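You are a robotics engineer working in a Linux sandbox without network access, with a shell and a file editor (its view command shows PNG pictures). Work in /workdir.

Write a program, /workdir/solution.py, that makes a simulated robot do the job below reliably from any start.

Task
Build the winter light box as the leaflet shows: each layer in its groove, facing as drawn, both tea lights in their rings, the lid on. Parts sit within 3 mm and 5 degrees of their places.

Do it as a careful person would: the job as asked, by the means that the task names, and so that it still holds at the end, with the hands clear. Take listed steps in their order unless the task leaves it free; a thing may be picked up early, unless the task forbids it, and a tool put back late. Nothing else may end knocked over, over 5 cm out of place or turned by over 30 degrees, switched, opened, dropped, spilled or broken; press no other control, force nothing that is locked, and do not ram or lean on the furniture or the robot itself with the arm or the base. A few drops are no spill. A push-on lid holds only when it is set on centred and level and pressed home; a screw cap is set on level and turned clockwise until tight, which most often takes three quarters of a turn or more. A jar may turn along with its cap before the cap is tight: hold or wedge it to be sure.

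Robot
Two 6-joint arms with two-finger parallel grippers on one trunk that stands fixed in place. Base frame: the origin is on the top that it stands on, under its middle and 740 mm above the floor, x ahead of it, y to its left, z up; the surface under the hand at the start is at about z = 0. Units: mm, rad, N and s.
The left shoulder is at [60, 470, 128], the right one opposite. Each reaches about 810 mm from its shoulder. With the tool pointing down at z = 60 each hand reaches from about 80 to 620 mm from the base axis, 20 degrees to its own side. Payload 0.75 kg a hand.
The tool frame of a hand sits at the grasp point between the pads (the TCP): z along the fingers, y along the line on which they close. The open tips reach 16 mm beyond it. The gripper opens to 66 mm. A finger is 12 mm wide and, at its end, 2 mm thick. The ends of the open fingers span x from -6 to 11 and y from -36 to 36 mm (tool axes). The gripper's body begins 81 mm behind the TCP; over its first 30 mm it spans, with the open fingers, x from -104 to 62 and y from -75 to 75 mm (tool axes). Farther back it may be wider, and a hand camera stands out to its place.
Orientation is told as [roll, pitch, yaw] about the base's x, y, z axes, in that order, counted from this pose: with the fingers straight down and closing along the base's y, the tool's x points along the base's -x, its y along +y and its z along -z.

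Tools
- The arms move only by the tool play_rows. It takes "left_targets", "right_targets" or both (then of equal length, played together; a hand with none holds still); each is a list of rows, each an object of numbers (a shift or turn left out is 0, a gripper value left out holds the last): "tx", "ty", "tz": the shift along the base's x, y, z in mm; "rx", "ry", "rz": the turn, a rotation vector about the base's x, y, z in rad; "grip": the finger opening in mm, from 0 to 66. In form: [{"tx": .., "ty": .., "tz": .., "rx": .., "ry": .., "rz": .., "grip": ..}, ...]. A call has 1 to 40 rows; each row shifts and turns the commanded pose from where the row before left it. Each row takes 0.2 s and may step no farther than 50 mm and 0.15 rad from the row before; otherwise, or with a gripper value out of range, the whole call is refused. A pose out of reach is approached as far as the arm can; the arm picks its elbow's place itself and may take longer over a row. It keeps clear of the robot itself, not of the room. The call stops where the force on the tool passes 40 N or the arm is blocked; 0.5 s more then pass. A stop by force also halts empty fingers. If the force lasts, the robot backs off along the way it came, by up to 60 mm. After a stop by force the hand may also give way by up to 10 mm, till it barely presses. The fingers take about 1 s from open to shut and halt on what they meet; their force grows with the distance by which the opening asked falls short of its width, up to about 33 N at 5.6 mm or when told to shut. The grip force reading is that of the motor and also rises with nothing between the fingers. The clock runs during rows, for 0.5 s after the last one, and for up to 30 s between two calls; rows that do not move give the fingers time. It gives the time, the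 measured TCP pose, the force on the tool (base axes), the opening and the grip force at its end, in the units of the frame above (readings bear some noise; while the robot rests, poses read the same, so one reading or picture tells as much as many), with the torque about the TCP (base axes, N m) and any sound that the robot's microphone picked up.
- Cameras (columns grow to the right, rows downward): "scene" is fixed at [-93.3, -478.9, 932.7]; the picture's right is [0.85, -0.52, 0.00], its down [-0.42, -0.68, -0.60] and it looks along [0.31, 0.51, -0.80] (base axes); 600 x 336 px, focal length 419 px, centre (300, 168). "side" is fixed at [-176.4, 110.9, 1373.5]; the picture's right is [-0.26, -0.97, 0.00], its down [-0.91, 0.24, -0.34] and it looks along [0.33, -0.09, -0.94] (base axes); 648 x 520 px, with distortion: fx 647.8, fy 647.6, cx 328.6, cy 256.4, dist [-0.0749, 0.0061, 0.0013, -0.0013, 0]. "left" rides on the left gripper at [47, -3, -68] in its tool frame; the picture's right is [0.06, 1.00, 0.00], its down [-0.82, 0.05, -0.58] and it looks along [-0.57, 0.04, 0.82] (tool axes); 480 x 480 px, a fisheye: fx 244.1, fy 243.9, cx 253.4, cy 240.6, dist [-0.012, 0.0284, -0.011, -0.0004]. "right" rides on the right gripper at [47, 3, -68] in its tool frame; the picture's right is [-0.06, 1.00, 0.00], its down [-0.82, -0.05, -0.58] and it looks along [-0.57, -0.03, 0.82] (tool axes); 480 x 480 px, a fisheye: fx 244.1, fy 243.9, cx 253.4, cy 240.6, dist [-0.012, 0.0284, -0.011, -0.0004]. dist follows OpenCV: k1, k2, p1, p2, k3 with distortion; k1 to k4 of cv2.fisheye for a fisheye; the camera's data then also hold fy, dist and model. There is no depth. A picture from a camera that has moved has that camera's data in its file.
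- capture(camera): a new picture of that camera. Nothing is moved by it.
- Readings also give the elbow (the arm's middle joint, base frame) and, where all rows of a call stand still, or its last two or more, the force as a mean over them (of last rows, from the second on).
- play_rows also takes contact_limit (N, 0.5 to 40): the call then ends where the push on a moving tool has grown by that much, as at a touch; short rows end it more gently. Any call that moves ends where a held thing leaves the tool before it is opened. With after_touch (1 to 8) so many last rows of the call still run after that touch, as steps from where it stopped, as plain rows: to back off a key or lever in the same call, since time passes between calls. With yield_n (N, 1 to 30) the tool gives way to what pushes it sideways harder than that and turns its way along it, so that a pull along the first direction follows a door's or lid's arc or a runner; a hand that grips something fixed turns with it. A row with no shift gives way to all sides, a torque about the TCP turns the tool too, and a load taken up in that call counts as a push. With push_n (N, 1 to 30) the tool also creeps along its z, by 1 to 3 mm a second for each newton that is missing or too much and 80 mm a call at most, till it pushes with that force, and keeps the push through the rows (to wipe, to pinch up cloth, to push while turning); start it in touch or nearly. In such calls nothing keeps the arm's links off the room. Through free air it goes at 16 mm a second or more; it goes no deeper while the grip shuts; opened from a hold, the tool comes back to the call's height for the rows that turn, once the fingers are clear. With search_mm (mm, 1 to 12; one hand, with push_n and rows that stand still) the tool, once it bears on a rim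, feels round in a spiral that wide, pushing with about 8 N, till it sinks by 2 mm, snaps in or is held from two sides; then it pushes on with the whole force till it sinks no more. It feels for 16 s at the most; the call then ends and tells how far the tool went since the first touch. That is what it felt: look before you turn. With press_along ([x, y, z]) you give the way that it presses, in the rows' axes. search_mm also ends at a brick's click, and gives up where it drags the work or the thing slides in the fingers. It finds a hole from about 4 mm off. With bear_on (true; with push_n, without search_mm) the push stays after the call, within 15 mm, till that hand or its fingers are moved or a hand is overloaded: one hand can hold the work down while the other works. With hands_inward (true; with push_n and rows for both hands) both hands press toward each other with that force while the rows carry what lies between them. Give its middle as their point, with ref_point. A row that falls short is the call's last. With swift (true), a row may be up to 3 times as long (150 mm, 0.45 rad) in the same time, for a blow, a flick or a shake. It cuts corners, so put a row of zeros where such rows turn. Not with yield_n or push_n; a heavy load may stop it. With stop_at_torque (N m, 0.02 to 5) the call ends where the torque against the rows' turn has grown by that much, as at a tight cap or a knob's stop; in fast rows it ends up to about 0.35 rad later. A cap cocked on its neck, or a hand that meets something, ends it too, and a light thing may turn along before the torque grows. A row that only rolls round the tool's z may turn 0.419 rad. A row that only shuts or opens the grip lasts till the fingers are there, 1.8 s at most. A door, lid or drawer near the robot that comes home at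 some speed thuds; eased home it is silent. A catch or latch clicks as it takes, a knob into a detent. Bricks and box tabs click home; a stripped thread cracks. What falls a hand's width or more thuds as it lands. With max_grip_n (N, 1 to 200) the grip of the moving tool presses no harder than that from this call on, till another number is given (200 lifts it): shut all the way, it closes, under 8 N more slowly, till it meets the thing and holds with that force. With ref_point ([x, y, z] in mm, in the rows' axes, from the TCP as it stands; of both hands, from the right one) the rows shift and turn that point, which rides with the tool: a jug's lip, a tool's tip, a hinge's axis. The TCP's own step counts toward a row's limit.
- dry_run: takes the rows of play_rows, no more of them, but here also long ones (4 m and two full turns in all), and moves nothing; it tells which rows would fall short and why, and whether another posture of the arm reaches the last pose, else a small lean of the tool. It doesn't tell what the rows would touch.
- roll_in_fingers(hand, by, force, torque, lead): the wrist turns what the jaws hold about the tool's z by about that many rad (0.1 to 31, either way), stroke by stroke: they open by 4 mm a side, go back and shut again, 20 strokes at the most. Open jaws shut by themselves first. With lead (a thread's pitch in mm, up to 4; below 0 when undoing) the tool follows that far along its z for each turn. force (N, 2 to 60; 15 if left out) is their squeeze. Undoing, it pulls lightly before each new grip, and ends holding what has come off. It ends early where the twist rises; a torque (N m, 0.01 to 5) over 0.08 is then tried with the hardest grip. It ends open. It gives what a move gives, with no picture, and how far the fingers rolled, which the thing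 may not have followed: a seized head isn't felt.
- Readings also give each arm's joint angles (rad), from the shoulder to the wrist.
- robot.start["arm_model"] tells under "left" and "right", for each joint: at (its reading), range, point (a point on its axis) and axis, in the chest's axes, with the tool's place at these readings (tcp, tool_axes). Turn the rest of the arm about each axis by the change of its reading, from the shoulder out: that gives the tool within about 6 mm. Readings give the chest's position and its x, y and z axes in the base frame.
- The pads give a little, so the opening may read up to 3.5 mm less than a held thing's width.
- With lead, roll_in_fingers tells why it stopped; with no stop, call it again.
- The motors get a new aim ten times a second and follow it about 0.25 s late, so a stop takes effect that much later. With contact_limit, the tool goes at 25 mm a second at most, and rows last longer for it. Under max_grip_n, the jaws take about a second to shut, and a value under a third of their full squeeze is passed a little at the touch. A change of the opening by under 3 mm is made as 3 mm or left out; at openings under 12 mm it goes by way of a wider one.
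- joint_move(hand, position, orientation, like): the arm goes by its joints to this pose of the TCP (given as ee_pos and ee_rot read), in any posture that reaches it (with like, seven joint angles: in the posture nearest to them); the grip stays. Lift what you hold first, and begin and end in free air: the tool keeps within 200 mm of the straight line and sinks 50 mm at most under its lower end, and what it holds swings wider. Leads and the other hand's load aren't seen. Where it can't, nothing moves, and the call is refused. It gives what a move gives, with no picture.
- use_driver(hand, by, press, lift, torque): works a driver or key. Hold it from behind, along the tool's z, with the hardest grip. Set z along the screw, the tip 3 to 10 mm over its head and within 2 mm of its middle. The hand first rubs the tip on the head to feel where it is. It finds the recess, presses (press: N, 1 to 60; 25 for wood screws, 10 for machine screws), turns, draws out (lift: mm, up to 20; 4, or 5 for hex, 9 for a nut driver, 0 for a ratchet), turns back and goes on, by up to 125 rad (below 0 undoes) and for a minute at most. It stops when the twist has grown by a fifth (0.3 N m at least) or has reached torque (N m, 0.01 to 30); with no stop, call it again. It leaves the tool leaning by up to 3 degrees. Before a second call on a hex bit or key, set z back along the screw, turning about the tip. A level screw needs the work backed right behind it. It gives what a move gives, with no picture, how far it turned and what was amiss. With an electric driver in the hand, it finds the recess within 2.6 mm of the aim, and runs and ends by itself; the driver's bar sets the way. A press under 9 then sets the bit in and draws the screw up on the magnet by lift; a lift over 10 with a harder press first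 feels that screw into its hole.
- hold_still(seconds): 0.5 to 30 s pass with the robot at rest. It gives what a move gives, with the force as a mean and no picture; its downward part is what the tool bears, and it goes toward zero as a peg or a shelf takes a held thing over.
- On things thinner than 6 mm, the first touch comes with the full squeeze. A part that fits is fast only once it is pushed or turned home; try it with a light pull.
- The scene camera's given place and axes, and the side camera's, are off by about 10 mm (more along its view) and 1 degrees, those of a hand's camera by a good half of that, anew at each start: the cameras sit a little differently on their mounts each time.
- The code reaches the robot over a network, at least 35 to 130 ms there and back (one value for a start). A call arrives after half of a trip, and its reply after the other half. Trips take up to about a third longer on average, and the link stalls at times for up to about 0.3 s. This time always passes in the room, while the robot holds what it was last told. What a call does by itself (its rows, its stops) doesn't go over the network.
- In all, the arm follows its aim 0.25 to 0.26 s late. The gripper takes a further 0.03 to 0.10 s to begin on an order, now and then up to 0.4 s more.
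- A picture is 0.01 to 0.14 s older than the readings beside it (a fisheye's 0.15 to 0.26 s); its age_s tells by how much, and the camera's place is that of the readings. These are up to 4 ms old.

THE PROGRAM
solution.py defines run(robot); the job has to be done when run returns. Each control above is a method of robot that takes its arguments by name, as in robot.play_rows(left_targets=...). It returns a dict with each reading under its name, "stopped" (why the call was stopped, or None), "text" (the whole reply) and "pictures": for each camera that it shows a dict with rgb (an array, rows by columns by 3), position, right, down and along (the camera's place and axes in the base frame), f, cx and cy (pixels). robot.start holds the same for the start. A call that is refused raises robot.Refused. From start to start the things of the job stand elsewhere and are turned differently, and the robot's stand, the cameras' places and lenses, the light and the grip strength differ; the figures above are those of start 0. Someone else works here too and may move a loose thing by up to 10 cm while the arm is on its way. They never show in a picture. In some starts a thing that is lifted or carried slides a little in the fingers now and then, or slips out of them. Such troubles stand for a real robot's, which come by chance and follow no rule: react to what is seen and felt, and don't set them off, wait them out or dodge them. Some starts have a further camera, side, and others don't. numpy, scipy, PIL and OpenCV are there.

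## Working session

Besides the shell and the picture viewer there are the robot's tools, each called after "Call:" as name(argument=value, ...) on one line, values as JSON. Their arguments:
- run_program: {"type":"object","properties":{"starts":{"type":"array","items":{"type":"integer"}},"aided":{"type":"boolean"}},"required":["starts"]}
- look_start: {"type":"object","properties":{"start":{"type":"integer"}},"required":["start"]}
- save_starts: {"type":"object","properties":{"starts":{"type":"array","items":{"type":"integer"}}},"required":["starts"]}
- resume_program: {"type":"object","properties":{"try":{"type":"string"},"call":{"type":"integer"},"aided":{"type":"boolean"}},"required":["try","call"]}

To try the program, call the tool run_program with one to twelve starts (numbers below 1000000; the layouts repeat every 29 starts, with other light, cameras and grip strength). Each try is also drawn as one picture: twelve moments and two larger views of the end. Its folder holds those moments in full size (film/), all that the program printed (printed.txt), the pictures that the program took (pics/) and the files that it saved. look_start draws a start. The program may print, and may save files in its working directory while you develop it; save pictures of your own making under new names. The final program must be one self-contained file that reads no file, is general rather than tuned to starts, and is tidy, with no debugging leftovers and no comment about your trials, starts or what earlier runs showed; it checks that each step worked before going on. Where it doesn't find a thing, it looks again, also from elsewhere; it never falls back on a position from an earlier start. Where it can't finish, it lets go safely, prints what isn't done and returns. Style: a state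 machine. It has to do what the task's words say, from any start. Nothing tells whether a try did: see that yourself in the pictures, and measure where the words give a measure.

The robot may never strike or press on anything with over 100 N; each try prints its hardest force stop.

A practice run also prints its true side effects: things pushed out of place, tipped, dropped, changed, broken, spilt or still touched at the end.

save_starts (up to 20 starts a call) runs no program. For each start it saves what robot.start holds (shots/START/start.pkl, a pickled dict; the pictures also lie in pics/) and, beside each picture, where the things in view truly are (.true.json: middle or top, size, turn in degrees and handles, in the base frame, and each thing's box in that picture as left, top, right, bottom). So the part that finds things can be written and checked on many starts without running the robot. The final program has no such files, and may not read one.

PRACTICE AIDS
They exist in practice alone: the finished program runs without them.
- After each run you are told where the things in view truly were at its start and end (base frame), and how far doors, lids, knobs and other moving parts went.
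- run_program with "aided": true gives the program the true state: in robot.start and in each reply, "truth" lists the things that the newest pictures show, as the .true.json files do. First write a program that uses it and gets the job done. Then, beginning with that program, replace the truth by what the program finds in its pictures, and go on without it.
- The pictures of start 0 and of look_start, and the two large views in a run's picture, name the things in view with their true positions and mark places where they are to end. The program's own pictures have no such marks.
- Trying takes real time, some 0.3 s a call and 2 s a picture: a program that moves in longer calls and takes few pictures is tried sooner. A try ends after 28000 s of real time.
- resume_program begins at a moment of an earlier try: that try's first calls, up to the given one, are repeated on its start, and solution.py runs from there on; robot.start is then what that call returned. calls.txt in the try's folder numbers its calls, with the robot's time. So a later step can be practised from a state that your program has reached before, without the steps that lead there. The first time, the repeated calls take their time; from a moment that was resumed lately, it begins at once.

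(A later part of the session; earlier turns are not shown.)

```bash
cd /workdir && cat src/30_fit.py src/40_shapes.py
```

```text
# ---------------------------------------------------------------------------
# Fitting wire models to pictures
# ---------------------------------------------------------------------------
class Shape:
    """Points along a thing's edges, and boxes that stand for its bulk."""

    def __init__(self):
        self.points, self.tangents = np.zeros((0, 3)), np.zeros((0, 3))
        self.faces = np.zeros((0, 2, 3))
        self.boxes = np.zeros((0, 2, 3))
        self.rounds = []

    def add(self, points, tangents, faces=0.0):
        self.points = np.vstack([self.points, points])
        self.tangents = np.vstack([self.tangents, np.broadcast_to(tangents, (len(points), 3))])
        self.faces = np.vstack([self.faces, np.broadcast_to(faces, (len(points), 2, 3))])

    def line(self, a, b, step, faces=0.0):
        """A straight edge; faces are the normals of the two faces at it, each times its width."""
        a, b = np.array(a, float), np.array(b, float)
        count = max(1, round(math.dist(a, b) / step))
        self.add(a + np.outer((np.arange(count) + 0.5) / count, b - a), unit(b - a), faces)

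    def path(self, corners, step):
        for a, b in zip(corners, corners[1:]):
            self.line(a, b, step)

    def circle(self, centre, radius, count):
        a = np.arange(count) * 2 * np.pi / count
        self.add(centre + radius * np.c_[np.cos(a), np.sin(a), 0 * a], np.c_[-np.sin(a), np.cos(a), 0 * a])

    def box(self, a, b):
        self.boxes = np.vstack([self.boxes, [[np.minimum(a, b), np.maximum(a, b)]]])

    def block(self, a, b, step):
        """A box with its twelve edges."""
        self.box(a, b)
        middle, half = np.add(a, b) / 2, np.diag(np.abs(np.subtract(b, a)) / 2)
        for along, u, v in (np.roll(half, k, 0) for k in range(3)):
            for i, j in ((1, 1), (1, -1), (-1, 1), (-1, -1)):
                faces = 2 * np.array([i * unit(u) * v.sum(), j * unit(v) * u.sum()])
                self.line(middle + i * u + j * v - along, middle + i * u + j * v + along, step, faces)

    def turned(self, profile, count):
        """A convex body about the z axis, from (radius, height) pairs; only its outline shows."""
        a = np.arange(72) * 2 * np.pi / 72
        self.rounds.append((np.vstack([np.c_[r * np.cos(a), r * np.sin(a), z + 0 * a] for r, z in profile]), count))

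    def edges_from(self, eye):
        """The edge points, and their directions, that can be told apart from this place."""
        back = eye - self.points
        widths = np.einsum("nij,nj->ni", self.faces, back) / (back * back).sum(1, keepdims=True)
        keep = (widths.min(1) <= 0) & (widths.max(1) >= 0) | (widths.min(1) > 0.012)
        points, tangents = [self.points[keep]], [self.tangents[keep]]
        for vertices, count in self.rounds:
            rays = unit(vertices - eye)
            ahead = unit(rays.mean(0))
            right = unit(np.cross(ahead, (0.36, 0.48, 0.8)))
            flat = rays @ np.c_[right, np.cross(ahead, right)] / np.maximum(rays @ ahead, 0.02)[:, None]
            ring = vertices[cv2.convexHull((1000 * flat).astype(np.float32), returnPoints=False).ravel()]
            sides = np.roll(ring, -1, 0) - ring
            lengths = np.linalg.norm(sides, axis=1)
            ends = np.cumsum(lengths)
            at = (np.arange(count) + 0.5) / count * ends[-1]
            side = np.searchsorted(ends, at)
            tangents.append(unit(sides)[side])
            points.append(ring[side] + tangents[-1] * (at - ends[side] + lengths[side])[:, None])
        return np.vstack(points), np.vstack(tangents)

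    def hides(self, eye, points, margin):
        """Which of the points lie behind this shape (all in its own axes)."""
        if not len(self.boxes):
            return np.zeros(len(points), bool)
        ray = points - eye
        ray = 1 / np.where(np.abs(ray) < 1e-9, 1e-9, ray)
        low = (self.boxes[:, 0] - margin - eye) * ray[:, None]
        high = (self.boxes[:, 1] + margin - eye) * ray[:, None]
        enter, leave = np.minimum(low, high).max(2), np.maximum(low, high).min(2)
        return ((enter < leave) & (enter < 1) & (leave > 0)).any(1)


class Node:
    """A pose to be estimated, of a thing (with a shape) or of a camera (with a picture).

    It is given relative to its parent node, or to the base frame if it has none."""

    def __init__(self, T, cov=None, shape=None, picture=None, parent=None):
        self.T, self.cov, self.shape, self.picture, self.parent = T, cov, shape, picture, parent

    @property
    def world(self):
        return self.T if self.parent is None else self.parent.world @ self.T

    def chain(self):
        return [self] + (self.parent.chain() if self.parent else [])


def point_slopes(node, world_points):
    """How points that ride on a node move with that node's delta, in base axes."""
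    T = node.world
    R, arm = T[:3, :3], world_points - T[:3, 3]
    return np.concatenate([np.broadcast_to(R, (len(arm), 3, 3)),
                           np.cross(R.T[None], arm[:, None]).transpose(0, 2, 1)], 2)


def in_view(camera, thing, points, others):
    """Which points of a thing (in its own axes) the camera can see, and their pixels."""
    eye = camera.world[:3, 3]
    uv = camera.picture.project(apply(inverse(camera.world) @ thing.world, points))
    keep = camera.picture.sees(uv)
    for other in [thing] + [o for o in others if o is not thing]:
        if keep.any():
            into = inverse(other.world)
            keep[keep] = ~other.shape.hides(apply(into, eye), apply(into @ thing.world, points[keep]), -0.15)
    return keep, uv


class Sighting:
    """The edge points of one thing that one camera should see."""

    def __init__(self, camera, thing, others=()):
        self.camera, self.thing = camera, thing
        eye = apply(inverse(thing.world), camera.world[:3, 3])
        points, tangents = thing.shape.edges_from(eye)
        keep, uv = in_view(camera, thing, points, others)
        keep = np.flatnonzero(keep & (np.linalg.norm(np.cross(tangents, unit(points - eye)), axis=1) > 0.15))
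        keep = keep[np.unique(uv[keep] // 3 @ (1, 1000), return_index=True)[1]]
        self.points, self.tangents = points[keep], tangents[keep]
        self.hit = np.zeros(len(keep), bool)

    def linearise(self, free):
        """Pixels, edge normals and the pixels' slopes for the deltas of the free nodes."""
        view = inverse(self.camera.world)
        world = apply(self.thing.world, self.points)
        uv, slope = self.camera.picture.project_slope(apply(view, world))
        slope = slope @ view[:3, :3]
        along = unit(np.einsum("nij,nj->ni", slope, self.tangents @ self.thing.world[:3, :3].T))
        J = np.zeros((len(uv), 2, 6 * len(free)))
        for i, node in enumerate(free):
            sign = (node in self.thing.chain()) - (node in self.camera.chain())
            if sign:
                J[:, :, 6 * i:6 * i + 6] = sign * slope @ point_slopes(node, world)
        return uv, along[:, ::-1] * [-1, 1], J


WIDE_SEARCH, FINE_SEARCH = ((6, 1200), (3, 600), (1.5, 400)), ((3, 300), (1.5, 200))


def search(node, sightings, rounds=WIDE_SEARCH):
    """Coarse fit: tries poses of one node from its prior and moves it to the best one."""
    sightings = [s for s in sightings if len(s.points)]
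    if not sightings:
        return
    rng = np.random.default_rng(0)
    root = np.linalg.cholesky(node.cov + 1e-12 * np.eye(6))
    parts = []
    for s in sightings:
        uv, normal, J = s.linearise([node])
        pick = rng.permutation(len(uv))[:max(40, 500 * len(uv) // sum(len(k.points) for k in sightings))]
        bins = np.rint(np.arctan2(normal[:, 1], normal[:, 0]) / np.pi * Picture.BINS).astype(int) % Picture.BINS
        parts.append((s.camera.picture, uv[pick], bins[pick], J[pick] @ root))
    seeds, width = np.zeros((1, 6)), 1.1
    for blur, count in rounds:
        for _ in range(3):
            tries = np.vstack([seeds, seeds[rng.integers(len(seeds), size=count)] + width * rng.normal(size=(count, 6))])
            score, total = 0.0, 0
            for picture, uv, bins, J in parts:
                at = uv + (tries @ J.reshape(-1, 6).T).reshape(len(tries), -1, 2)
                u = np.clip(at[..., 0] + 0.5, 0, picture.width - 1).astype(int)
                v = np.clip(at[..., 1] + 0.5, 0, picture.height - 1).astype(int)
                score, total = score + picture.edge_maps(blur)[v, u, bins].sum(1), total + len(uv)
            score = score / total - 0.0015 * (tries ** 2).sum(1)
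            seeds, width = tries[np.argsort(-score)[:25]], width * 0.68
    node.T = nudged(node.T, root @ seeds[0])


def refine(free, sightings, priors=None, widths=(3.0, 2.0, 1.3, 0.9, 0.7, 0.7)):
    """Fine fit: pulls the models' edges onto the pictures' edges.

    Moves the free nodes and returns their covariance. Each sighting's `hit` then tells which of
    its points lie on an edge."""
    priors = priors or [n.T for n in free]
    stiffness = block_diag(*[np.linalg.inv(n.cov + 1e-12 * np.eye(6)) for n in free])
    information = stiffness
    sightings = [s for s in sightings if len(s.points)]
    for width in widths:
        rows, found, worth = [], [], []
        for s in sightings:
            uv, normal, J = s.linearise(free)
            steps, strength, colour = s.camera.picture.profiles(uv, normal, math.ceil(2.5 * width + 1))
            before, here, after = strength[:, :-2], strength[:, 1:-1], strength[:, 2:]
            contrast = here / (colour[:, 1:-1].mean(2) + 25)
            peak = (here > before) & (here >= after) & (before > 0) & (after > 0)
            found.append(steps[1:-1] + 0.25 * (before - after) / np.minimum(before - 2 * here + after, -1e-6))
            worth.append(peak * contrast ** 2 / (contrast ** 2 + 0.07 ** 2))
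            rows.append(np.einsum("ni,nij->nj", normal, J))
        if not rows:
            break
        A, found, worth = np.vstack(rows), np.vstack(found), np.vstack(worth)
        away = np.concatenate([offset(p, n.T) for p, n in zip(priors, free)])
        delta = np.zeros(len(away))
        for _ in range(5):
            gap = np.where(worth > 0, found - (A @ delta)[:, None], 0)
            share = worth * np.exp(-0.5 * (gap / width) ** 2)
            share /= share.sum(1, keepdims=True) + 0.15
            weight = share.sum(1) / (2.0 * width) ** 2
            pull = (share * gap).sum(1) / (2.0 * width) ** 2
            information = stiffness + (A.T * weight) @ A
            delta += np.linalg.solve(information, A.T @ pull - stiffness @ (away + delta))
        for i, node in enumerate(free):
            node.T = nudged(node.T, delta[6 * i:6 * i + 6])
        first = 0
        for s in sightings:
            part = slice(first, first + len(s.points))
            s.hit = (worth[part] * (np.abs(gap[part]) < 0.9)).max(1) > 0.3
            first = part.stop
    return np.linalg.inv(information)


def support(sightings, things):
    """The share of these things' edge points that were found in the pictures."""
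    hits = [s.hit for s in sightings if s.thing in things]
    return sum(h.sum() for h in hits) / max(sum(map(len, hits)), 25)
# ---------------------------------------------------------------------------
# Shapes of the kit's parts and of the robot
# ---------------------------------------------------------------------------
def kit_shape():
    s = Shape()
    s.path([(x, y, BOARD_TOP) for x, y in ((-107, -330), (-107, 330), (192.5, 330), (192.5, -330), (-107, -330))], 12)
    for x, y in STANDS:
        for k in (1, -1):
            s.block((x + 2.05 * k, y - 44.9, 0), (x + 9.85 * k, y + 44.9, 21.75), 9)
    above = s.points[:, 2] >= BOARD_TOP
    s.points, s.tangents, s.faces = s.points[above], s.tangents[above], s.faces[above]
    return s


def case_shape():
    s = Shape()
    s.box((-80, -70, BOARD_TOP), (80, 70, CASE_FLOOR))
    s.line((-80, -58, CASE_FLOOR), (-80, 58, CASE_FLOOR), 6)
    s.line((80, -70, CASE_FLOOR), (80, 70, CASE_FLOOR), 6)
    flanks = [-80] + [x + k * GROOVE_WIDTH / 2 for x in sorted(GROOVES) for k in (-1, 1)] + [16]
    for k in (1, -1):
        outside, bottom, face = 70 * k, 64 * k, 58.5 * k
        s.box((-80, face, CASE_FLOOR), (16, outside, CASE_TOP - 4))
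        s.box((-80, bottom, CASE_FLOOR), (16, outside, CASE_TOP))
        s.line((18, outside, CASE_FLOOR), (80, outside, CASE_FLOOR), 5)
        s.line((-80, outside, CASE_TOP), (16, outside, CASE_TOP), 4)
        for x in (-80, 16):
            s.line((x, outside, CASE_FLOOR), (x, outside, CASE_TOP), 6)
            s.line((x, face, CASE_FLOOR), (x, face, CASE_TOP - 4), 6)
            s.line((x, outside, CASE_TOP), (x, bottom, CASE_TOP), 3)
        for a, b in zip(flanks[::2], flanks[1::2]):
            s.path([(a + 2, bottom, CASE_TOP), (a + 2, face, CASE_TOP),
                    (b - 2, face, CASE_TOP), (b - 2, bottom, CASE_TOP)], 2.7)
        for x in flanks[1:-1]:
            s.line((x, face, CASE_FLOOR + 5), (x, face, CASE_TOP - 5), 12)
        for x in GROOVES:
            s.line((x - 2.5, bottom, CASE_TOP), (x + 2.5, bottom, CASE_TOP), 2.5)
    for x, y in RINGS:
        for radius in (19.9, 23.4):
            s.circle(np.array([x, y, RING_TOP]), radius, 24)
    return s


def layer_shape():
    s = Shape()
    s.block((-1.45, -62.85, -45.85), (1.45, 62.85, 45.85), 2.5)
    return s


def light_shape():
    s = Shape()
    s.turned([(18.75, 0), (18.75, 17.7)], 70)
    s.circle(17.7 * Z, 18.75, 50)
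    s.turned([(2.6, 17.7), (4.45, 24.2), (1, 37)], 24)
    s.box((-17, -8, 0), (17, 8, 17.5))
    s.box((-8, -17, 0), (8, 17, 17.5))
    s.box((-2, -2, 17), (2, 2, 31))
    return s


def lid_shape():
    s = Shape()
    s.block((-51.8, -73.7, 0), (51.8, 73.7, 12.75), 3)
    s.turned([(6.9, 18.2), (10.6, 20.7), (10.6, 32.8), (7.4, 34.8), (0.1, 36)], 40)
    s.box((-7, -7, 12), (7, 7, 34))
    return s


def boxes_shape(*boxes):
    s = Shape()
    for a, b in boxes:
        s.box(a, b)
    return s


def finger_points(opening, *edges):
    """Edges of one finger, measured from its pad, as pairs of end points on both fingers."""
    return [(np.array(edges) + Y * opening / 2) * (1, k, 1) for k in (1, -1)]


def finger_shape(opening):
    """The finger edges that the hand's own camera sees."""
    s = Shape()
    for edges in finger_points(opening, ((6, 0.02, 17.79), (-1, -0.07, 17.63)), ((-2.94, 0.15, 15), (-27.39, 7.03, -52)),
                               ((8.12, 2.59, 16), (16.45, 21.1, -26)), ((-1.49, 2.68, -8), (-16.76, 6.93, -50))):
        for (a, b), step in zip(edges, (1.2, 3, 2.3, 4.5)):
            s.line(a, b, step)
    return s


def finger_hulls(opening):
    """Points around the bulk of each finger."""
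    share = np.linspace(0, 1, 7)[:, None, None]
    return [(edges[:, 0] * (1 - share) + edges[:, 1] * share).reshape(-1, 3)
            for edges in finger_points(opening, ((-2, 0, 17.7), (-29, 7.4, -56)), ((7.7, 0, 17.7), (22, 7.4, -56)),
                                       ((-2, 2, 17.7), (-29, 32, -56)), ((7.8, 2, 17.7), (22, 34, -56)))]


def hand_shape():
    """The hand behind its fingers: rail, camera, housing and wrist."""
    s = Shape()
    s.block((-30, -77, -108), (28, 77, -78), 12)
    s.block((28, -11, -94), (66, 11, -62), 12)
    s.block((-108, -32, -150), (-30, 32, -100), 14)
    s.block((-33, -33, -230), (33, 33, -108), 22)
    s.line((0, -77, -78), (0, 77, -78), 12)
    return s


KIT, CASE, LAYER, LIGHT, LID, HAND = kit_shape(), case_shape(), layer_shape(), light_shape(), lid_shape(), hand_shape()
LEAFLET = boxes_shape(((0, -245, 0), (80, 245, 295)))
LEAFLET_POSE = pose((207, 0, 0), turn(Y * math.radians(25)))
TRUNK = boxes_shape(((-120, -45, 0), (40, 45, 900)), *[((60 - r, y - r, 0), (60 + r, y + r, top))
                                                       for y in (470, -470) for r, top in ((90, 25), (55, 190))])
LINK = boxes_shape(((-42, -42, -40), (42, 42, 340)))
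```

```bash
cd /workdir && cat src/50_arm.py src/60_parts.py src/70_scene.py
```

```text
# ---------------------------------------------------------------------------
# Moving an arm
# ---------------------------------------------------------------------------
JOINT_READING_NOISE = 0.0006
SAG = np.array([0.0, 0.0028, 0.0028, 0.004, 0.004, 0.0])
FRICTION = np.array([0.004, 0.002, 0.003, 0.002, 0.002, 0.002])
FRICTION_UNDER_LOAD = np.array([0.0, 0.0012, 0.001, 0.0, 0.0, 0.0])
BRISK, CALM, GENTLE = 34.0, 14.0, 4.0
WIDE_OPEN = 66.0


class Calibration:
    """Learns from pictures how far the true tool lies from the one that is read.

    A Gaussian process: offsets of the joints and of the shoulder, give under the arm's weight,
    and a rest that varies smoothly with the posture."""
    JOINTS = np.array([0.015, 0.02, 0.02, 0.04, 0.04, 0.04])
    BASE = np.array([6.0, 6.0, 3.0, 0.005, 0.005, 0.015])
    REST = spread(1.3, 0.2)

    def __init__(self):
        self.samples = []
        self.last_miss = np.zeros(6)

    def features(self, posture):
        slopes, back = posture.slopes(), posture.tool[:3, :3].T
        lever = np.cross(np.eye(3), posture.tool[:3, 3] - 250 * X).T
        base = np.block([[back, back @ lever], [np.zeros((3, 3)), back]])
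        return np.hstack([slopes * self.JOINTS, slopes * posture.weight_torques() * 0.002, base * self.BASE])

    def likeness(self, q, width=0.55):
        return np.exp(-0.5 * (((self.q - q) / width) ** 2).sum(-1))

    def reading_noise(self, posture):
        slopes = posture.slopes() * JOINT_READING_NOISE
        return slopes @ slopes.T + spread(0.2, 0.03)

    def learn(self, posture, T, cov):
        error = offset(posture.tool, T)
        self.samples = [s for s in self.samples if np.abs(s[0] - posture.q).max() > 0.04][-59:]
        self.samples.append((posture.q, error, self.features(posture), cov + self.reading_noise(posture)))
        self.q, errors, features, noise = map(np.array, zip(*self.samples))
        self.F = np.vstack(features)
        self.K = np.linalg.inv(self.F @ self.F.T + np.kron(self.likeness(self.q[:, None]), self.REST) + block_diag(*noise))
        self.weights = self.K @ errors.ravel()
        self.last_miss = np.zeros(6)
        self.last_miss = error - self.error(posture)

    def error(self, posture):
        if not self.samples:
            return np.zeros(6)
        return (self.features(posture) @ (self.F.T @ self.weights)
                + self.REST @ (self.likeness(posture.q) @ self.weights.reshape(-1, 6))
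                + self.last_miss * self.likeness(posture.q, 0.25)[-1])

    def doubt(self, posture):
        F = self.features(posture)
        cov = F @ F.T + self.REST
        if self.samples:
            shared = F @ self.F.T + np.kron(self.likeness(posture.q), self.REST)
            cov = cov - shared @ self.K @ shared.T
        return 1.5 * cov + self.reading_noise(posture) + spread(0.8, 0.15)


class Arm:
    """One arm with its hand and camera. Poses given to it are true poses, not readings."""

    def __init__(self, robot, name):
        self.robot, self.name, self.side = robot, name, 1 if name == "left" else -1
        self.calibration = Calibration()
        self.hand = Node(np.eye(4), shape=HAND)
        self.slack = np.zeros(6)
        self.held = None
        self.read(robot.start)
        self.lens = Picture(robot.start["pictures"][name])
        self.mount = inverse(self.hand.T) @ self.lens.stated

    def read(self, reply):
        self.posture = Posture(self.side, np.array(reply[self.name + "_joint angles"])[JOINT_READINGS])
        self.opening = reply[self.name + "_opening"]
        self.hand.T = self.tool_at(self.posture)

    def tool_at(self, posture):
        return nudged(posture.tool, self.calibration.error(posture))

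    def joints_for(self, T, margin=0.0):
        """The joint readings at which the tool is truly at T, or None."""
        error = self.calibration.error(self.posture)
        for passes in (2, 1, 0):
            q = joints_for(self.side, T @ inverse(nudged(np.eye(4), error)), 0.0 if passes else margin)
            if q is None or not passes:
                return q
            error = self.calibration.error(Posture(self.side, q))

    def play(self, rows, **options):
        for first in range(0, len(rows), 40):
            reply = self.robot.play_rows(**{self.name + "_targets": rows[first:first + 40]}, **options)
            self.read(reply)
            if reply["stopped"]:
                self.slack = np.zeros(6)
                raise Setback(f"the {self.name} arm stopped: {reply['stopped']}")

    def command_for(self, q, slack):
        """The command that holds the joints at q against their weight and friction."""
        load = Posture(self.side, q).weight_torques()
        friction = FRICTION + FRICTION_UNDER_LOAD * np.abs(load)
        return Posture(self.side, q - SAG * load + friction * slack).tool, friction

    def follow(self, path, pace):
        """Moves along a list of joint angles, easing in and out, at most `pace` mm a row.

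        The slack tells where each joint stands in the band that its friction leaves it."""
        path = np.vstack([self.posture.q, path])
        tools = [Posture(self.side, q).tool for q in path]
        way = np.cumsum([0.0] + [effort(a, b) + 1e-6 for a, b in zip(tools, tools[1:])])
        time = np.linspace(0, 1, math.ceil(1.5 * way[-1] / pace) + 2)[1:]
        rows, last, (command, friction) = [], path[0], self.command_for(path[0], self.slack)
        for at in way[-1] * time * time * (3 - 2 * time):
            q = np.array([np.interp(at, way, joint) for joint in path.T])
            self.slack, last = np.clip(self.slack + (q - last) / 0.0004, -1, 1), q
            before, (command, friction) = command, self.command_for(q, self.slack)
            step = np.r_[command[:3, 3] - before[:3, 3], turn_vector(command[:3, :3] @ before[:3, :3].T)]
            parts = math.ceil(effort(before, command) / 36 + 1e-6)
            rows += [dict(zip(("tx", "ty", "tz", "rx", "ry", "rz"), (step / parts).tolist()))] * parts
        self.play(rows + [{}])
        miss = last - self.posture.q
        self.slack = np.clip(self.slack + (miss - np.clip(miss, -0.0009, 0.0009)) / friction, -1, 1)

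    def swing(self, q, pace=BRISK):
        self.follow(np.linspace(self.posture.q, q, 16)[1:], pace)

    def glide(self, T, pace=CALM):
        """Moves the tool to T in a straight line."""
        count = math.ceil(effort(self.hand.T, T) / 12 + 1e-6)
        delta = offset(self.hand.T, T)
        path = [self.joints_for(nudged(self.hand.T, delta * (i + 1) / count)) for i in range(count)]
        if any(q is None for q in path) or np.abs(np.diff([self.posture.q] + path, axis=0)).max() > 0.5:
            raise Setback(f"the {self.name} arm cannot reach there")
        self.follow(path, pace)

    def settle(self, T, within):
        """Glides to T, and again while the readings show that the tool is not there."""
        for _ in range(4):
            self.glide(T, CALM if effort(self.hand.T, T) > 20 else GENTLE)
            if math.dist(self.hand.T[:3, 3], T[:3, 3]) < within:
                break

    def grip(self, opening, **options):
        self.play([{"grip": float(opening)}, {}, {}], **options)

    def capture(self):
        return Picture(self.robot.capture(camera=self.name)["pictures"][self.name])

    def find_mount(self):
        """Finds where the camera really sits from how it sees the fingers, wide and half open."""
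        mount = Node(self.mount, spread(5, 0.6))
        views = []
        for opening in (24.0, WIDE_OPEN):
            self.grip(opening)
            views.append((Node(np.eye(4), picture=self.capture(), parent=mount),
                          Node(np.eye(4), shape=finger_shape(self.opening))))
        search(mount, [Sighting(*view) for view in views])
        sightings = [Sighting(*view) for view in views]
        refine([mount], sightings, [self.mount])
        self.mount = mount.T
        return support(sightings, [fingers for _, fingers in views])

    def eye(self):
        """Takes a picture, with the fingers masked out, as a node that rides on the hand."""
        picture = self.capture()
        mask = np.zeros_like(picture.usable)
        for hull in finger_hulls(self.opening):
            uv = picture.project(apply(inverse(self.mount), hull))
            cv2.fillConvexPoly(mask, cv2.convexHull(np.rint(uv).astype(np.int32)), 1)
        picture.usable[cv2.dilate(mask, np.ones((5, 5), np.uint8)) > 0] = 0
        self.hand.cov = self.calibration.doubt(self.posture)
        if self.opening > WIDE_OPEN - 5:
            self.lens = picture
        return Node(self.mount, picture=picture, parent=self.hand)

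    def links(self):
        """The upper arm and the forearm as things to keep clear of."""
        joints, across = self.posture.joints, self.posture.axes[1]
        return [Node(pose(a, np.c_[np.cross(across, unit(b - a)), across, unit(b - a)]), shape=LINK)
                for a, b in ((joints[1], joints[2]), (joints[2], joints[4]))]
# ---------------------------------------------------------------------------
# The parts: how each kind is held and how it goes into its place
# ---------------------------------------------------------------------------
PINCH = np.array([2.5, 0.0, 12.0])


def grasp_at(point, yaw, tilt):
    """The tool's pose, in a part's frame, that has the point between the ends of the pads."""
    axes = tool_axes(yaw, tilt)
    return pose(point - axes @ PINCH, axes)


class Stage:
    """A pose on the way in, relative to the seat, and how nearly (x, y, z) the part must hold it."""

    def __init__(self, T, within, tries=1):
        self.T, self.within, self.tries = T, np.array(within, float), tries


class Part(Node):
    """A thing to be put into the case. `T` is None while its place is not known."""
    shape = None

    def __init__(self, name):
        super().__init__(None, shape=type(self).shape)
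        self.name = name

    def miss(self, target):
        """How far the marked points are from where they lie at the target pose, in its axes."""
        return apply(inverse(target) @ self.world, self.marks) - self.marks


class Light(Part):
    shape, colour = LIGHT, "white"
    marks = np.array([[0.0, 0.0, 0.0]])
    width, open_width, release_width = 38.0, 54.0, 47.0
    hover, lift = 45.0, 45.0
    doubt = spread((4, 4, 3), (7, 7, 0.01))

    def grasps(self, side):
        return [(grasp_at(13.5 * Z, yaw, tilt), 0.06 * abs(tilt))
                for yaw in range(-180, 180, 15) for tilt in (-12, 0, 12, 22, 32)]

    def seats(self):
        return [pose((x, y, CASE_FLOOR)) for x, y in RINGS]

    def turns(self):
        return range(-180, 180, 15)

    def way_in(self, side):
        return [Stage(pose(24 * Z), (3, 3, 4), 2), Stage(pose(7.5 * Z), (0.4, 0.4, 1.2), 8),
                Stage(pose(1.0 * Z), (1.5, 1.5, 1.5), 2)]

    def sits_at(self, seat):
        error = inverse(seat) @ self.world
        return np.hypot(*error[:2, 3]) < 2.2 and abs(error[2, 3]) < 1.6 and tilt_of(error) < math.radians(3.5)


class Layer(Part):
    shape = LAYER
    marks = np.array([[0.0, 63.0, -46.0], [0.0, -63.0, -46.0], [0.0, 0.0, 20.0]])
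    width, open_width, release_width = 3.0, 32.0, 8.0
    hover, lift = 36.0, 112.0
    doubt = spread((2, 4, 2), (2, 2, 1.5))

    def __init__(self, colour, groove):
        super().__init__(colour + " layer")
        self.colour, self.groove = colour, groove

    def grasps(self, side):
        return [(grasp_at(np.array([0, 28 * side, 42.5]), -90 * side, tilt), 0.1 * abs(tilt - 28))
                for tilt in (10, 20, 28, 36, 44)]

    def seats(self):
        return [pose((self.groove, 0, CASE_FLOOR + 46))]

    def turns(self):
        return [0]

    def way_in(self, side):
        """The near corner goes first and finds its groove, then the far one; then the layer levels out."""
        def stage(out, depth, slant, within, tries):
            corner = np.array([0, 63 * side, -46])
            at = corner + (0, (out - 63) * side, CASE_TOP - CASE_FLOOR - depth)
            axes = turn(X * math.radians(-slant * side))
            return Stage(pose(at - axes @ corner, axes), within, tries)

        return [stage(62.0, -15, 4, (3, 3, 4), 2), stage(62.0, -3, 4, (1.0, 1.2, 1.5), 6),
                stage(63.2, 5.5, 4, (1.0, 0.9, 1.8), 5), stage(63.1, 15, 4, (1.5, 2, 2.5), 2),
                stage(63.0, 30, 0, (1.2, 1.5, 3), 2), stage(63.0, 60, 0, (1.5, 1.5, 4), 2),
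                stage(63.0, 86, 0, (2, 2, 4), 1), stage(63.0, 92.5, 0, (2, 2, 1.8), 3)]

    def sits_at(self, seat):
        return np.abs(self.miss(seat)).max() < 2.2


class Lid(Part):
    shape, colour = LID, "red"
    marks = np.array([[x, y, 0.0] for x in (-50, 50) for y in (-72, 72)])
    width, open_width, release_width = 22.0, 46.0, 40.0
    hover, lift = 42.0, 40.0
    doubt = spread((4, 4, 3), (3, 3, 3))

    def grasps(self, side):
        return [(grasp_at(25.5 * Z, yaw, tilt), 0.06 * abs(tilt - 10))
                for yaw in range(-180, 180, 15) for tilt in (0, 10, 20, 30, 40)]

    def seats(self):
        return [pose(LID_SEAT)]

    def turns(self):
        return [0, 180]

    def way_in(self, side):
        return [Stage(pose(28 * Z), (3, 3, 4), 2), Stage(pose(13 * Z), (0.55, 0.55, 1.6), 10),
                Stage(pose(5 * Z), (2, 2, 2.2), 2), Stage(pose(-0.5 * Z), (2, 2, 1.8), 2)]

    def sits_at(self, seat):
        return min(np.abs(self.miss(seat @ flat_pose(0, 0, yaw))).max() for yaw in (0, math.pi)) < 2.2
# ---------------------------------------------------------------------------
# What stands where
# ---------------------------------------------------------------------------
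class Scene:
    """The poses of the kit, the case, the parts and the hands, kept up to date from pictures."""
    CASE_DOUBT = spread((1.5, 1.5, 0.1), (0.12, 0.12, 0.8))

    def __init__(self, arms):
        self.arms = arms
        self.kit = Node(None, shape=KIT)
        self.case = Node(np.eye(4), self.CASE_DOUBT, CASE, parent=self.kit)
        self.leaflet = Node(LEAFLET_POSE, shape=LEAFLET, parent=self.kit)
        self.trunk = Node(np.eye(4), shape=TRUNK)
        self.lights = [Light("first tea light"), Light("second tea light")]
        self.layers = [Layer(colour, x) for colour, x in zip(LAYER_ORDER, GROOVES)]
        self.lid = Lid("lid")
        self.parts = self.lights + self.layers + [self.lid]

    def other(self, arm):
        return self.arms[arm is self.arms[0]]

    def things(self):
        return [] if self.kit.T is None else [self.kit, self.case] + [p for p in self.parts if p.T is not None]

    def blockers(self, hand):
        """All that may stand in the view of this hand's camera."""
        return self.things() + [n for arm in self.arms if arm.hand is not hand for n in [arm.hand] + arm.links()]

    def sightings(self, eyes, things):
        blockers = [self.blockers(eye.parent) for eye in eyes]
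        return [Sighting(eye, thing, others) for eye, others in zip(eyes, blockers) for thing in things]

    def look(self, arms, part=None, doubt=None):
        """Takes a picture with each of these arms and fits their hands, the case and the part.

        Returns the share of the part's edges that were seen where they now are thought to be."""
        eyes = [arm.eye() for arm in arms]
        steady = [t for t in self.things() if t is not part and not any(t.parent is arm.hand for arm in self.arms)]
        in_case = [t for t in steady if self.case in t.chain()]
        self.case.T = flat_pose(*self.case.T[:2, 3], yaw_of(self.case.T))
        free = [arm.hand for arm in arms] + [self.case]
        priors = [n.T for n in free]
        for eye in eyes:
            search(eye.parent, self.sightings([eye], steady))
        search(self.case, self.sightings(eyes, in_case), FINE_SEARCH)
        refine(free, self.sightings(eyes, steady), priors, (2.5, 1.5, 1.0))
        things = steady
        if part:
            part.cov = doubt
            free, priors, things = free + [part], priors + [part.T], steady + [part]
            search(part, self.sightings(eyes, [part]))
            refine(free, self.sightings(eyes, things), priors, (2.0, 1.3))
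        sightings = self.sightings(eyes, things)
        cov = refine(free, sightings, priors, (1.0, 0.7, 0.7))
        for i, arm in enumerate(arms):
            arm.calibration.learn(arm.posture, arm.hand.T, cov[6 * i:6 * i + 6, 6 * i:6 * i + 6])
        self.eyes, self.seen = eyes, sightings
        return support(sightings, [part])
```

```bash
cd /workdir && cat src/75_plan.py src/80_machine.py devtail.py build.py
```

```text
# ---------------------------------------------------------------------------
# Choosing grasps, routes and places to watch from
# ---------------------------------------------------------------------------
class Obstacles:
    """All that one arm has to keep clear of."""

    def __init__(self, scene, arm, ignore=None, extra=()):
        other = scene.other(arm)
        nodes = [scene.trunk, other.hand] + other.links() + list(extra)
        nodes += [t for t in scene.things() if t is not ignore and t is not arm.held]
        nodes += [scene.leaflet] if scene.things() else []
        fingers = np.vstack(finger_hulls(other.opening))
        nodes.append(Node(other.hand.T, shape=boxes_shape((fingers.min(0), fingers.max(0)))))
        into = np.array([inverse(n.world) for n in nodes for _ in n.shape.boxes])
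        boxes = np.vstack([n.shape.boxes for n in nodes])
        self.axes = into[:, :3, :3].reshape(-1, 3).T
        self.shift = (into[:, :3, 3] - boxes.mean(1)).ravel()
        self.half = (boxes[:, 1] - boxes[:, 0]) / 2
        self.arm = arm

    def distances(self, points):
        gaps = np.abs(points @ self.axes + self.shift).reshape(len(points), -1, 3) - self.half
        return np.linalg.norm(np.maximum(gaps, 0), axis=2).min(1)

    def body(self, opening):
        """Points on the hand and on what it holds, in the tool's axes."""
        held = self.arm.held
        return np.vstack([HAND.points, *finger_hulls(opening)] + ([apply(held.T, held.shape.points[::4])] if held else []))

    def clearance(self, posture, tool, body):
        hand = apply(tool, body)
        forearm = np.linspace(posture.joints[2], posture.joints[4], 9)
        distances = self.distances(np.vstack([forearm, hand]))
        above_table = np.minimum(hand[:len(HAND.points), 2].min() - BOARD_TOP, hand[:, 2].min() + 12)
        return min(distances[:9].min() - 40, distances[9:].min(), above_table)

    def cost(self, tools, body):
        """How awkward these poses of the tool are; infinite if one is out of reach or too tight."""
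        total = 0.0
        for tool in tools:
            q = self.arm.joints_for(tool, 0.06)
            if q is None or q[4] < 0.3:
                return math.inf
            clearance = self.clearance(Posture(self.arm.side, q), tool, body)
            if clearance < 1.0:
                return math.inf
            total += (40 / min(clearance, 22) + 10 * max(0.0, 0.95 - q[2]) + 10 * max(0.0, q[2] - 2.7)
                      + 0.7 * abs(q[3]) + 0.4 * abs(q[5]))
        return total / len(tools)


class Plan:
    """Which arm takes a part, where it holds it, and the seat (in `frame`) that it brings it to."""

    def __init__(self, cost, arm=None, grasp=None, seat=None, frame=None):
        self.cost, self.arm, self.grasp, self.seat, self.frame = cost, arm, grasp, seat, frame


class Planner:
    def __init__(self, scene):
        self.scene = scene

    def transfer(self, arm, part, start, seats, frame):
        """The best plan for this arm to bring the part from `start` to one of the seats."""
        obstacles = Obstacles(self.scene, arm, part)
        open_body, shut_body = obstacles.body(part.open_width), obstacles.body(part.release_width - 4)
        entry = part.way_in(arm.side)[0].T
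        known, best = {}, Plan(math.inf)
        picks = [(penalty + obstacles.cost([start @ grasp, raised(start @ grasp, part.lift)], open_body), grasp)
                 for grasp, penalty in part.grasps(arm.side)]
        for pick_cost, grasp in sorted(picks, key=lambda pick: pick[0]):
            if pick_cost >= best.cost:
                break
            for seat in [seat @ flat_pose(0, 0, math.radians(yaw)) for seat in seats for yaw in part.turns()]:
                tools = [frame.world @ seat @ way @ grasp for way in (np.eye(4), entry)]
                key = np.rint(tools[0] * 50).astype(int).tobytes()
                if key not in known:
                    known[key] = obstacles.cost(tools, shut_body)
                if pick_cost + known[key] < best.cost:
                    best = Plan(pick_cost + known[key], arm, grasp, seat, frame)
        return best

    def plan(self, part, seats):
        scene = self.scene
        best = min((self.transfer(arm, part, part.world, seats, scene.case) for arm in scene.arms), key=lambda p: p.cost)
        if best.arm is None:
            raise Setback(f"no way to take the {part.name} to its place")
        return best

    def travel(self, arm, tool):
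        """Brings the tool to a pose by the clearest of a few routes, lower or higher."""
        goal = arm.joints_for(tool)
        if goal is None:
            raise Setback(f"the {arm.name} arm cannot reach there")
        obstacles = Obstacles(self.scene, arm)
        body = obstacles.body(arm.opening)

        def above(q, height):
            higher = joints_for(arm.side, raised(Posture(arm.side, q).tool, height), 0.08)
            return q - np.array([0, height / 450, 0, 0, 0, 0]) if higher is None else higher

        def leg_cost(a, b):
            count = math.ceil(np.abs((b - a) * (500, 500, 400, 250, 250, 120)).max() / 18 + 1e-6)
            postures = [Posture(arm.side, q) for q in np.linspace(a, b, count + 1)[1:]]
            clearances = np.array([obstacles.clearance(p, arm.tool_at(p), body) for p in postures])
            return count + (np.maximum(30 - clearances, 0) ** 2).sum() / 10 + 1e4 * (clearances < 1).sum()

        start, heights = arm.posture.q, (0, 50, 110, 180)
        ups = [(above(start, h), leg_cost(start, above(start, h))) for h in heights]
        downs = [(above(goal, h), leg_cost(above(goal, h), goal)) for h in heights]
        best = math.inf, None
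        for (up, up_cost), (down, down_cost) in sorted([(u, d) for u in ups for d in downs], key=lambda r: r[0][1] + r[1][1]):
            if up_cost + down_cost < best[0]:
                best = min(best, (up_cost + down_cost + leg_cost(up, down), (up, down, goal)), key=lambda r: r[0])
        if best[0] >= 1e4:
            raise Setback(f"no clear route for the {arm.name} arm")
        for q in best[1]:
            if np.abs(q - start).max() > 0.005:
                arm.swing(q, BRISK)
                start = q

    def park(self, arm):
        rest = pose((290, 430 * arm.side, 270), tool_axes(0, 0))
        if effort(arm.hand.T, rest) > 40:
            self.travel(arm, rest)

    def watch_pose(self, watcher, worker, part, last_tool):
        """The pose from which the watcher's camera adds most to what the worker's own camera tells."""
        scene = self.scene
        obstacles = Obstacles(scene, watcher, extra=[Node(last_tool, shape=HAND)])
        body = obstacles.body(WIDE_OPEN)
        focus = apply(part.world, part.marks).mean(0) - 15 * Z
        thing = Node(part.world, shape=part.shape)

        def information(arm, tool):
            eye = Node(tool @ arm.mount, picture=arm.lens)
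            others = [n for n in scene.blockers(arm.hand) if n is not part] + [thing]
            total = block_diag(np.linalg.inv(spread(3, 0.5)), np.zeros((6, 6)))
            for seen in (thing, scene.case):
                _, normal, J = Sighting(eye, seen, others).linearise([eye, thing])
                rows = np.einsum("ni,nij->nj", normal, J)
                total += rows.T @ rows / 4
            return total[6:, 6:] - total[6:, :6] @ np.linalg.solve(total[:6, :6], total[:6, 6:])

        known = information(worker, worker.hand.T) / 4 + np.linalg.inv(part.doubt)
        slopes = point_slopes(thing, apply(thing.T, part.marks))
        best = math.inf, None
        for yaw in range(-180, 180, 20):
            for tilt, distance in ((t, d) for t in (25, 40, 55) for d in (170, 215, 265)):
                axes = tool_axes(yaw, tilt)
                tool = pose(focus - axes @ (watcher.mount[:3, 3] + distance * unit(np.array([-0.12, 0, 1]))), axes)
                q = watcher.joints_for(tool, 0.12)
                if q is None or q[4] < 0.4 or q[2] > 2.7 or obstacles.clearance(Posture(watcher.side, q), tool, body) < 28:
                    continue
                cov = np.linalg.inv(known + information(watcher, tool))
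                doubt = np.einsum("nij,jk,nik->", slopes, cov, slopes) * (1 + 0.1 * abs(q[3]) + 0.05 * abs(q[5]))
                best = min(best, (doubt, tool), key=lambda r: r[0])
        return best[1]
# ---------------------------------------------------------------------------
# The state machine
# ---------------------------------------------------------------------------
class State(Enum):
    SURVEY = auto()
    CHOOSE = auto()
    APPROACH = auto()
    GRASP = auto()
    CARRY = auto()
    INSERT = auto()
    RELEASE = auto()
    CHECK = auto()
    FINISH = auto()
    DONE = auto()


IN_HAND_DOUBT = spread(2.5, 3.0)


class Builder:
    """Takes the parts in the leaflet's order; each state's method returns the next state."""

    def __init__(self, robot):
        self.arms = [Arm(robot, "left"), Arm(robot, "right")]
        self.scene = Scene(self.arms)
        self.planner = Planner(self.scene)
        self.seated = {}
        self.part = self.plan = None
        self.lookers = []

    def run(self):
        state = State.SURVEY
        while state is not State.DONE:
            state = getattr(self, state.name.lower())()

    def survey(self):
        for arm in self.arms:
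            self.planner.travel(arm, pose((260, 200 * arm.side, 300), tool_axes(0, 0)))
            arm.find_mount()
        survey_with_truth(self)
        return State.CHOOSE

    def choose(self):
        self.part = next((p for p in self.scene.parts if p not in self.seated), None)
        return State.APPROACH if self.part else State.FINISH

    def free_seats(self):
        return [s for s in self.part.seats() if not any(np.allclose(s[:3, 3], t[:3, 3]) for t in self.seated.values())]

    def approach(self):
        part = self.part
        self.plan = self.planner.plan(part, self.free_seats())
        arm, grasp = self.plan.arm, self.plan.grasp
        self.planner.park(self.scene.other(arm))
        arm.grip(part.open_width)
        self.planner.travel(arm, raised(part.world @ grasp, part.hover))
        self.scene.look([arm], part, part.doubt)
        arm.glide(raised(part.world @ grasp, 14))
        self.scene.look([arm], part, part.doubt / 4)
        arm.settle(part.world @ grasp, 1.2)
        return State.GRASP

    def grasp(self):
        part, arm = self.part, self.plan.arm
        arm.grip(0)
        part.T, part.parent, arm.held = inverse(arm.hand.T) @ part.world, arm.hand, part
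        arm.glide(raised(arm.hand.T, part.lift))
        self.scene.look([arm], part, IN_HAND_DOUBT)
        return State.CARRY

    def tool_for(self, way):
        """The tool's pose that holds the part at this pose relative to its seat."""
        return self.plan.frame.world @ self.plan.seat @ way @ inverse(self.part.T)

    def carry(self):
        part, arm = self.part, self.plan.arm
        watcher = self.scene.other(arm)
        self.planner.travel(arm, self.tool_for(part.way_in(arm.side)[0].T))
        self.lookers = [arm]
        place = self.planner.watch_pose(watcher, arm, part, self.tool_for(np.eye(4)))
        if place is not None:
            watcher.grip(WIDE_OPEN)
            self.planner.travel(watcher, place)
            self.lookers.append(watcher)
        self.scene.look(self.lookers, part, IN_HAND_DOUBT)
        return State.INSERT

    def miss(self, stage):
        return self.part.miss(self.plan.frame.world @ self.plan.seat @ stage.T)

    def insert(self):
        part, arm = self.part, self.plan.arm
        for stage in part.way_in(arm.side):
            for _ in range(stage.tries):
                if np.all(np.abs(self.miss(stage)) < stage.within):
                    break
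                arm.glide(self.tool_for(stage.T), GENTLE)
                self.scene.look(self.lookers, part, IN_HAND_DOUBT / 4)
                report(self, stage)
        return State.RELEASE

    def release(self):
        part, arm = self.part, self.plan.arm
        arm.grip(part.release_width)
        part.T, part.parent, arm.held = self.plan.seat, self.plan.frame, None
        arm.glide(raised(arm.hand.T, 14), GENTLE)
        arm.glide(raised(arm.hand.T, part.hover - 14))
        arm.grip(WIDE_OPEN)
        return State.CHECK

    def check(self):
        part = self.part
        self.scene.look(self.lookers, part, part.doubt / 2)
        print(part.name, "sits:", part.sits_at(self.plan.frame.world @ self.plan.seat), deg(offset(self.plan.seat, part.T)))
        self.seated[part] = self.plan.seat
        return State.CHOOSE

    def finish(self):
        for arm in self.arms:
            self.planner.park(arm)
        return State.DONE


def run(robot):
    Builder(robot).run()


# ======== development only ========
import pickle, time as _time, traceback
np.set_printoptions(precision=2, suppress=True, linewidth=220)
def deg(d): return np.r_[d[:3], np.degrees(d[3:])]
class Recorder:
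    def __init__(s, robot):
        s.r = robot; s.start = robot.start; s.Refused = robot.Refused; s.log = []; s.t = 0
    def __getattr__(s, name):
        def call(**kw):
            o = getattr(s.r, name)(**kw)
            keep = dict(o)
            if o.get('pictures'):
                keep['pictures'] = {c: {**p, 'rgb': cv2.imencode('.png', np.asarray(p['rgb'], np.uint8))[1]} for c, p in o['pictures'].items()}
            s.log.append((name, kw, keep)); s.t = o.get('time_s', s.t)
            for line in o['text'].split('\n'):
                if line and not line.startswith(('time_s', 'left_', 'right_', 'chest', 'left joints', 'right joints', 'taken')): print('      >>', len(s.log), line[:300])
            return o
        return call
HOOK = [None]
def _wrap_look(f):
    def look(self, arms, part=None, doubt=None, *a, **k):
        t0 = _time.process_time(); before = [a.hand.T for a in arms]; pT = part.T if part else None
        r = f(self, arms, part, doubt, *a, **k)
        n = len(arms[0].robot.log)
        out = f'   look#{n}'
        for arm, e, b in zip(arms, self.eyes, before):
            S = [s for s in self.seen if s.camera is e]
            g = lambda th: '%.2f/%d' % (support(S, th), sum(len(s.hit) for s in S if s.thing in th))
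            d = deg(offset(b, arm.hand.T))
            out += f' | {arm.name[0]} d {np.linalg.norm(d[:3]):.1f},{np.linalg.norm(d[3:]):.2f} kit {g([self.kit])} case {g([self.case])} part {g([part])}'
        c = self.case.T
        out += f' | case {c[0,3]:.1f} {c[1,3]:.1f} {math.degrees(yaw_of(c)):.1f}'
        if part and pT is not None and part.T is not None: out += ' dpart ' + str(deg(offset(pT, part.T)).round(1))
        print(out, '%.1fs' % (_time.process_time() - t0))
        if HOOK[0]: HOOK[0](self, n, part)
        return r
    return look
Scene.look = _wrap_look(Scene.look)
def _wrap_state(name, f):
    def g(self):
        t0 = _time.process_time()
        print(f'== {name} {self.part.name if self.part else ""} call {len(self.arms[0].robot.log)} t={self.arms[0].robot.t} open {[a.opening for a in self.arms]}')
        r = f(self)
        if name == 'approach' and self.plan:
            T = self.plan.frame.world @ self.plan.seat @ self.plan.grasp
            print('   plan', self.plan.arm.name, 'cost %.1f' % self.plan.cost, 'seat', self.plan.seat[:3, 3], 'tool z', T[:3, 2], 'x', T[:3, 0])
        return r
    return g
for _s in State:
    if hasattr(Builder, _s.name.lower()): setattr(Builder, _s.name.lower(), _wrap_state(_s.name.lower(), getattr(Builder, _s.name.lower())))
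MOVES = []
def _wrap_follow(f):
    def follow(self, path, pace):
        q0, s0 = self.posture.q, self.slack.copy()
        f(self, path, pace)
        MOVES.append((len(self.robot.log), self.name, pace, q0, np.array(path[-1]), self.posture.q, s0, self.slack.copy(), self.held is not None))
    return follow
Arm.follow = _wrap_follow(Arm.follow)
def report(self, stage):
    m = self.miss(stage)
    print('      stage z %.1f' % stage.T[2, 3], 'miss', ' '.join(str(r.round(2)) for r in m), 'OK' if np.all(np.abs(m) < stage.within) else '')
def survey_with_truth(b):
    sc = b.scene; robot = b.arms[0].robot
    truth = {(t['name'], tuple(t['centre'])): t for t in robot.start['truth']}
    for c in ('left', 'right'):
        for t in robot.capture(camera=c).get('truth', []): truth[t['name'], tuple(t['centre'])] = t
    truth = list(truth.values()); get = lambda n: [t for t in truth if n in t['name']]
    c = get('grooved')[0]['centre']; sc.kit.T = pose((c[0], c[1], 0))
    def put(p, T): p.parent = sc.kit; p.T = inverse(sc.kit.T) @ T
    for l in sc.layers: put(l, pose(get(l.colour + ' ' + {'red': 'oval'}.get(l.colour, ''))[0]['centre']))
    for l, t in zip(sc.lights, get('tea light')): put(l, pose((*t['centre'][:2], t['centre'][2] - 18.5)))
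    t = get('case lid')[0]; put(sc.lid, flat_pose(*t['centre'][:2], math.radians(t['yaw'] + 90), t['centre'][2] - 18))
    sc.look(b.arms)
_run = run
def run(robot):
    rec = Recorder(robot)
    try: _run(rec)
    except Exception: print(traceback.format_exc())
    print('cpu', _time.process_time(), 'calls', len(rec.log))
    if type(robot).__name__ != 'Replay': pickle.dump((robot.start, rec.log), open('log.pkl', 'wb')); pickle.dump(MOVES, open('moves.pkl', 'wb'))
import glob,sys
s='\n\n'.join(open(f).read() for f in sorted(glob.glob('/workdir/src/*.py')))
if 'final' not in sys.argv: s+=open('/workdir/devtail.py').read()
for a in sys.argv[1:]:
    if a.endswith('.py'): s+='\n'+open(a).read()
open('/workdir/solution.py','w').write(s);compile(s,'solution.py','exec');print(len(s.split('\n')),'lines')
```

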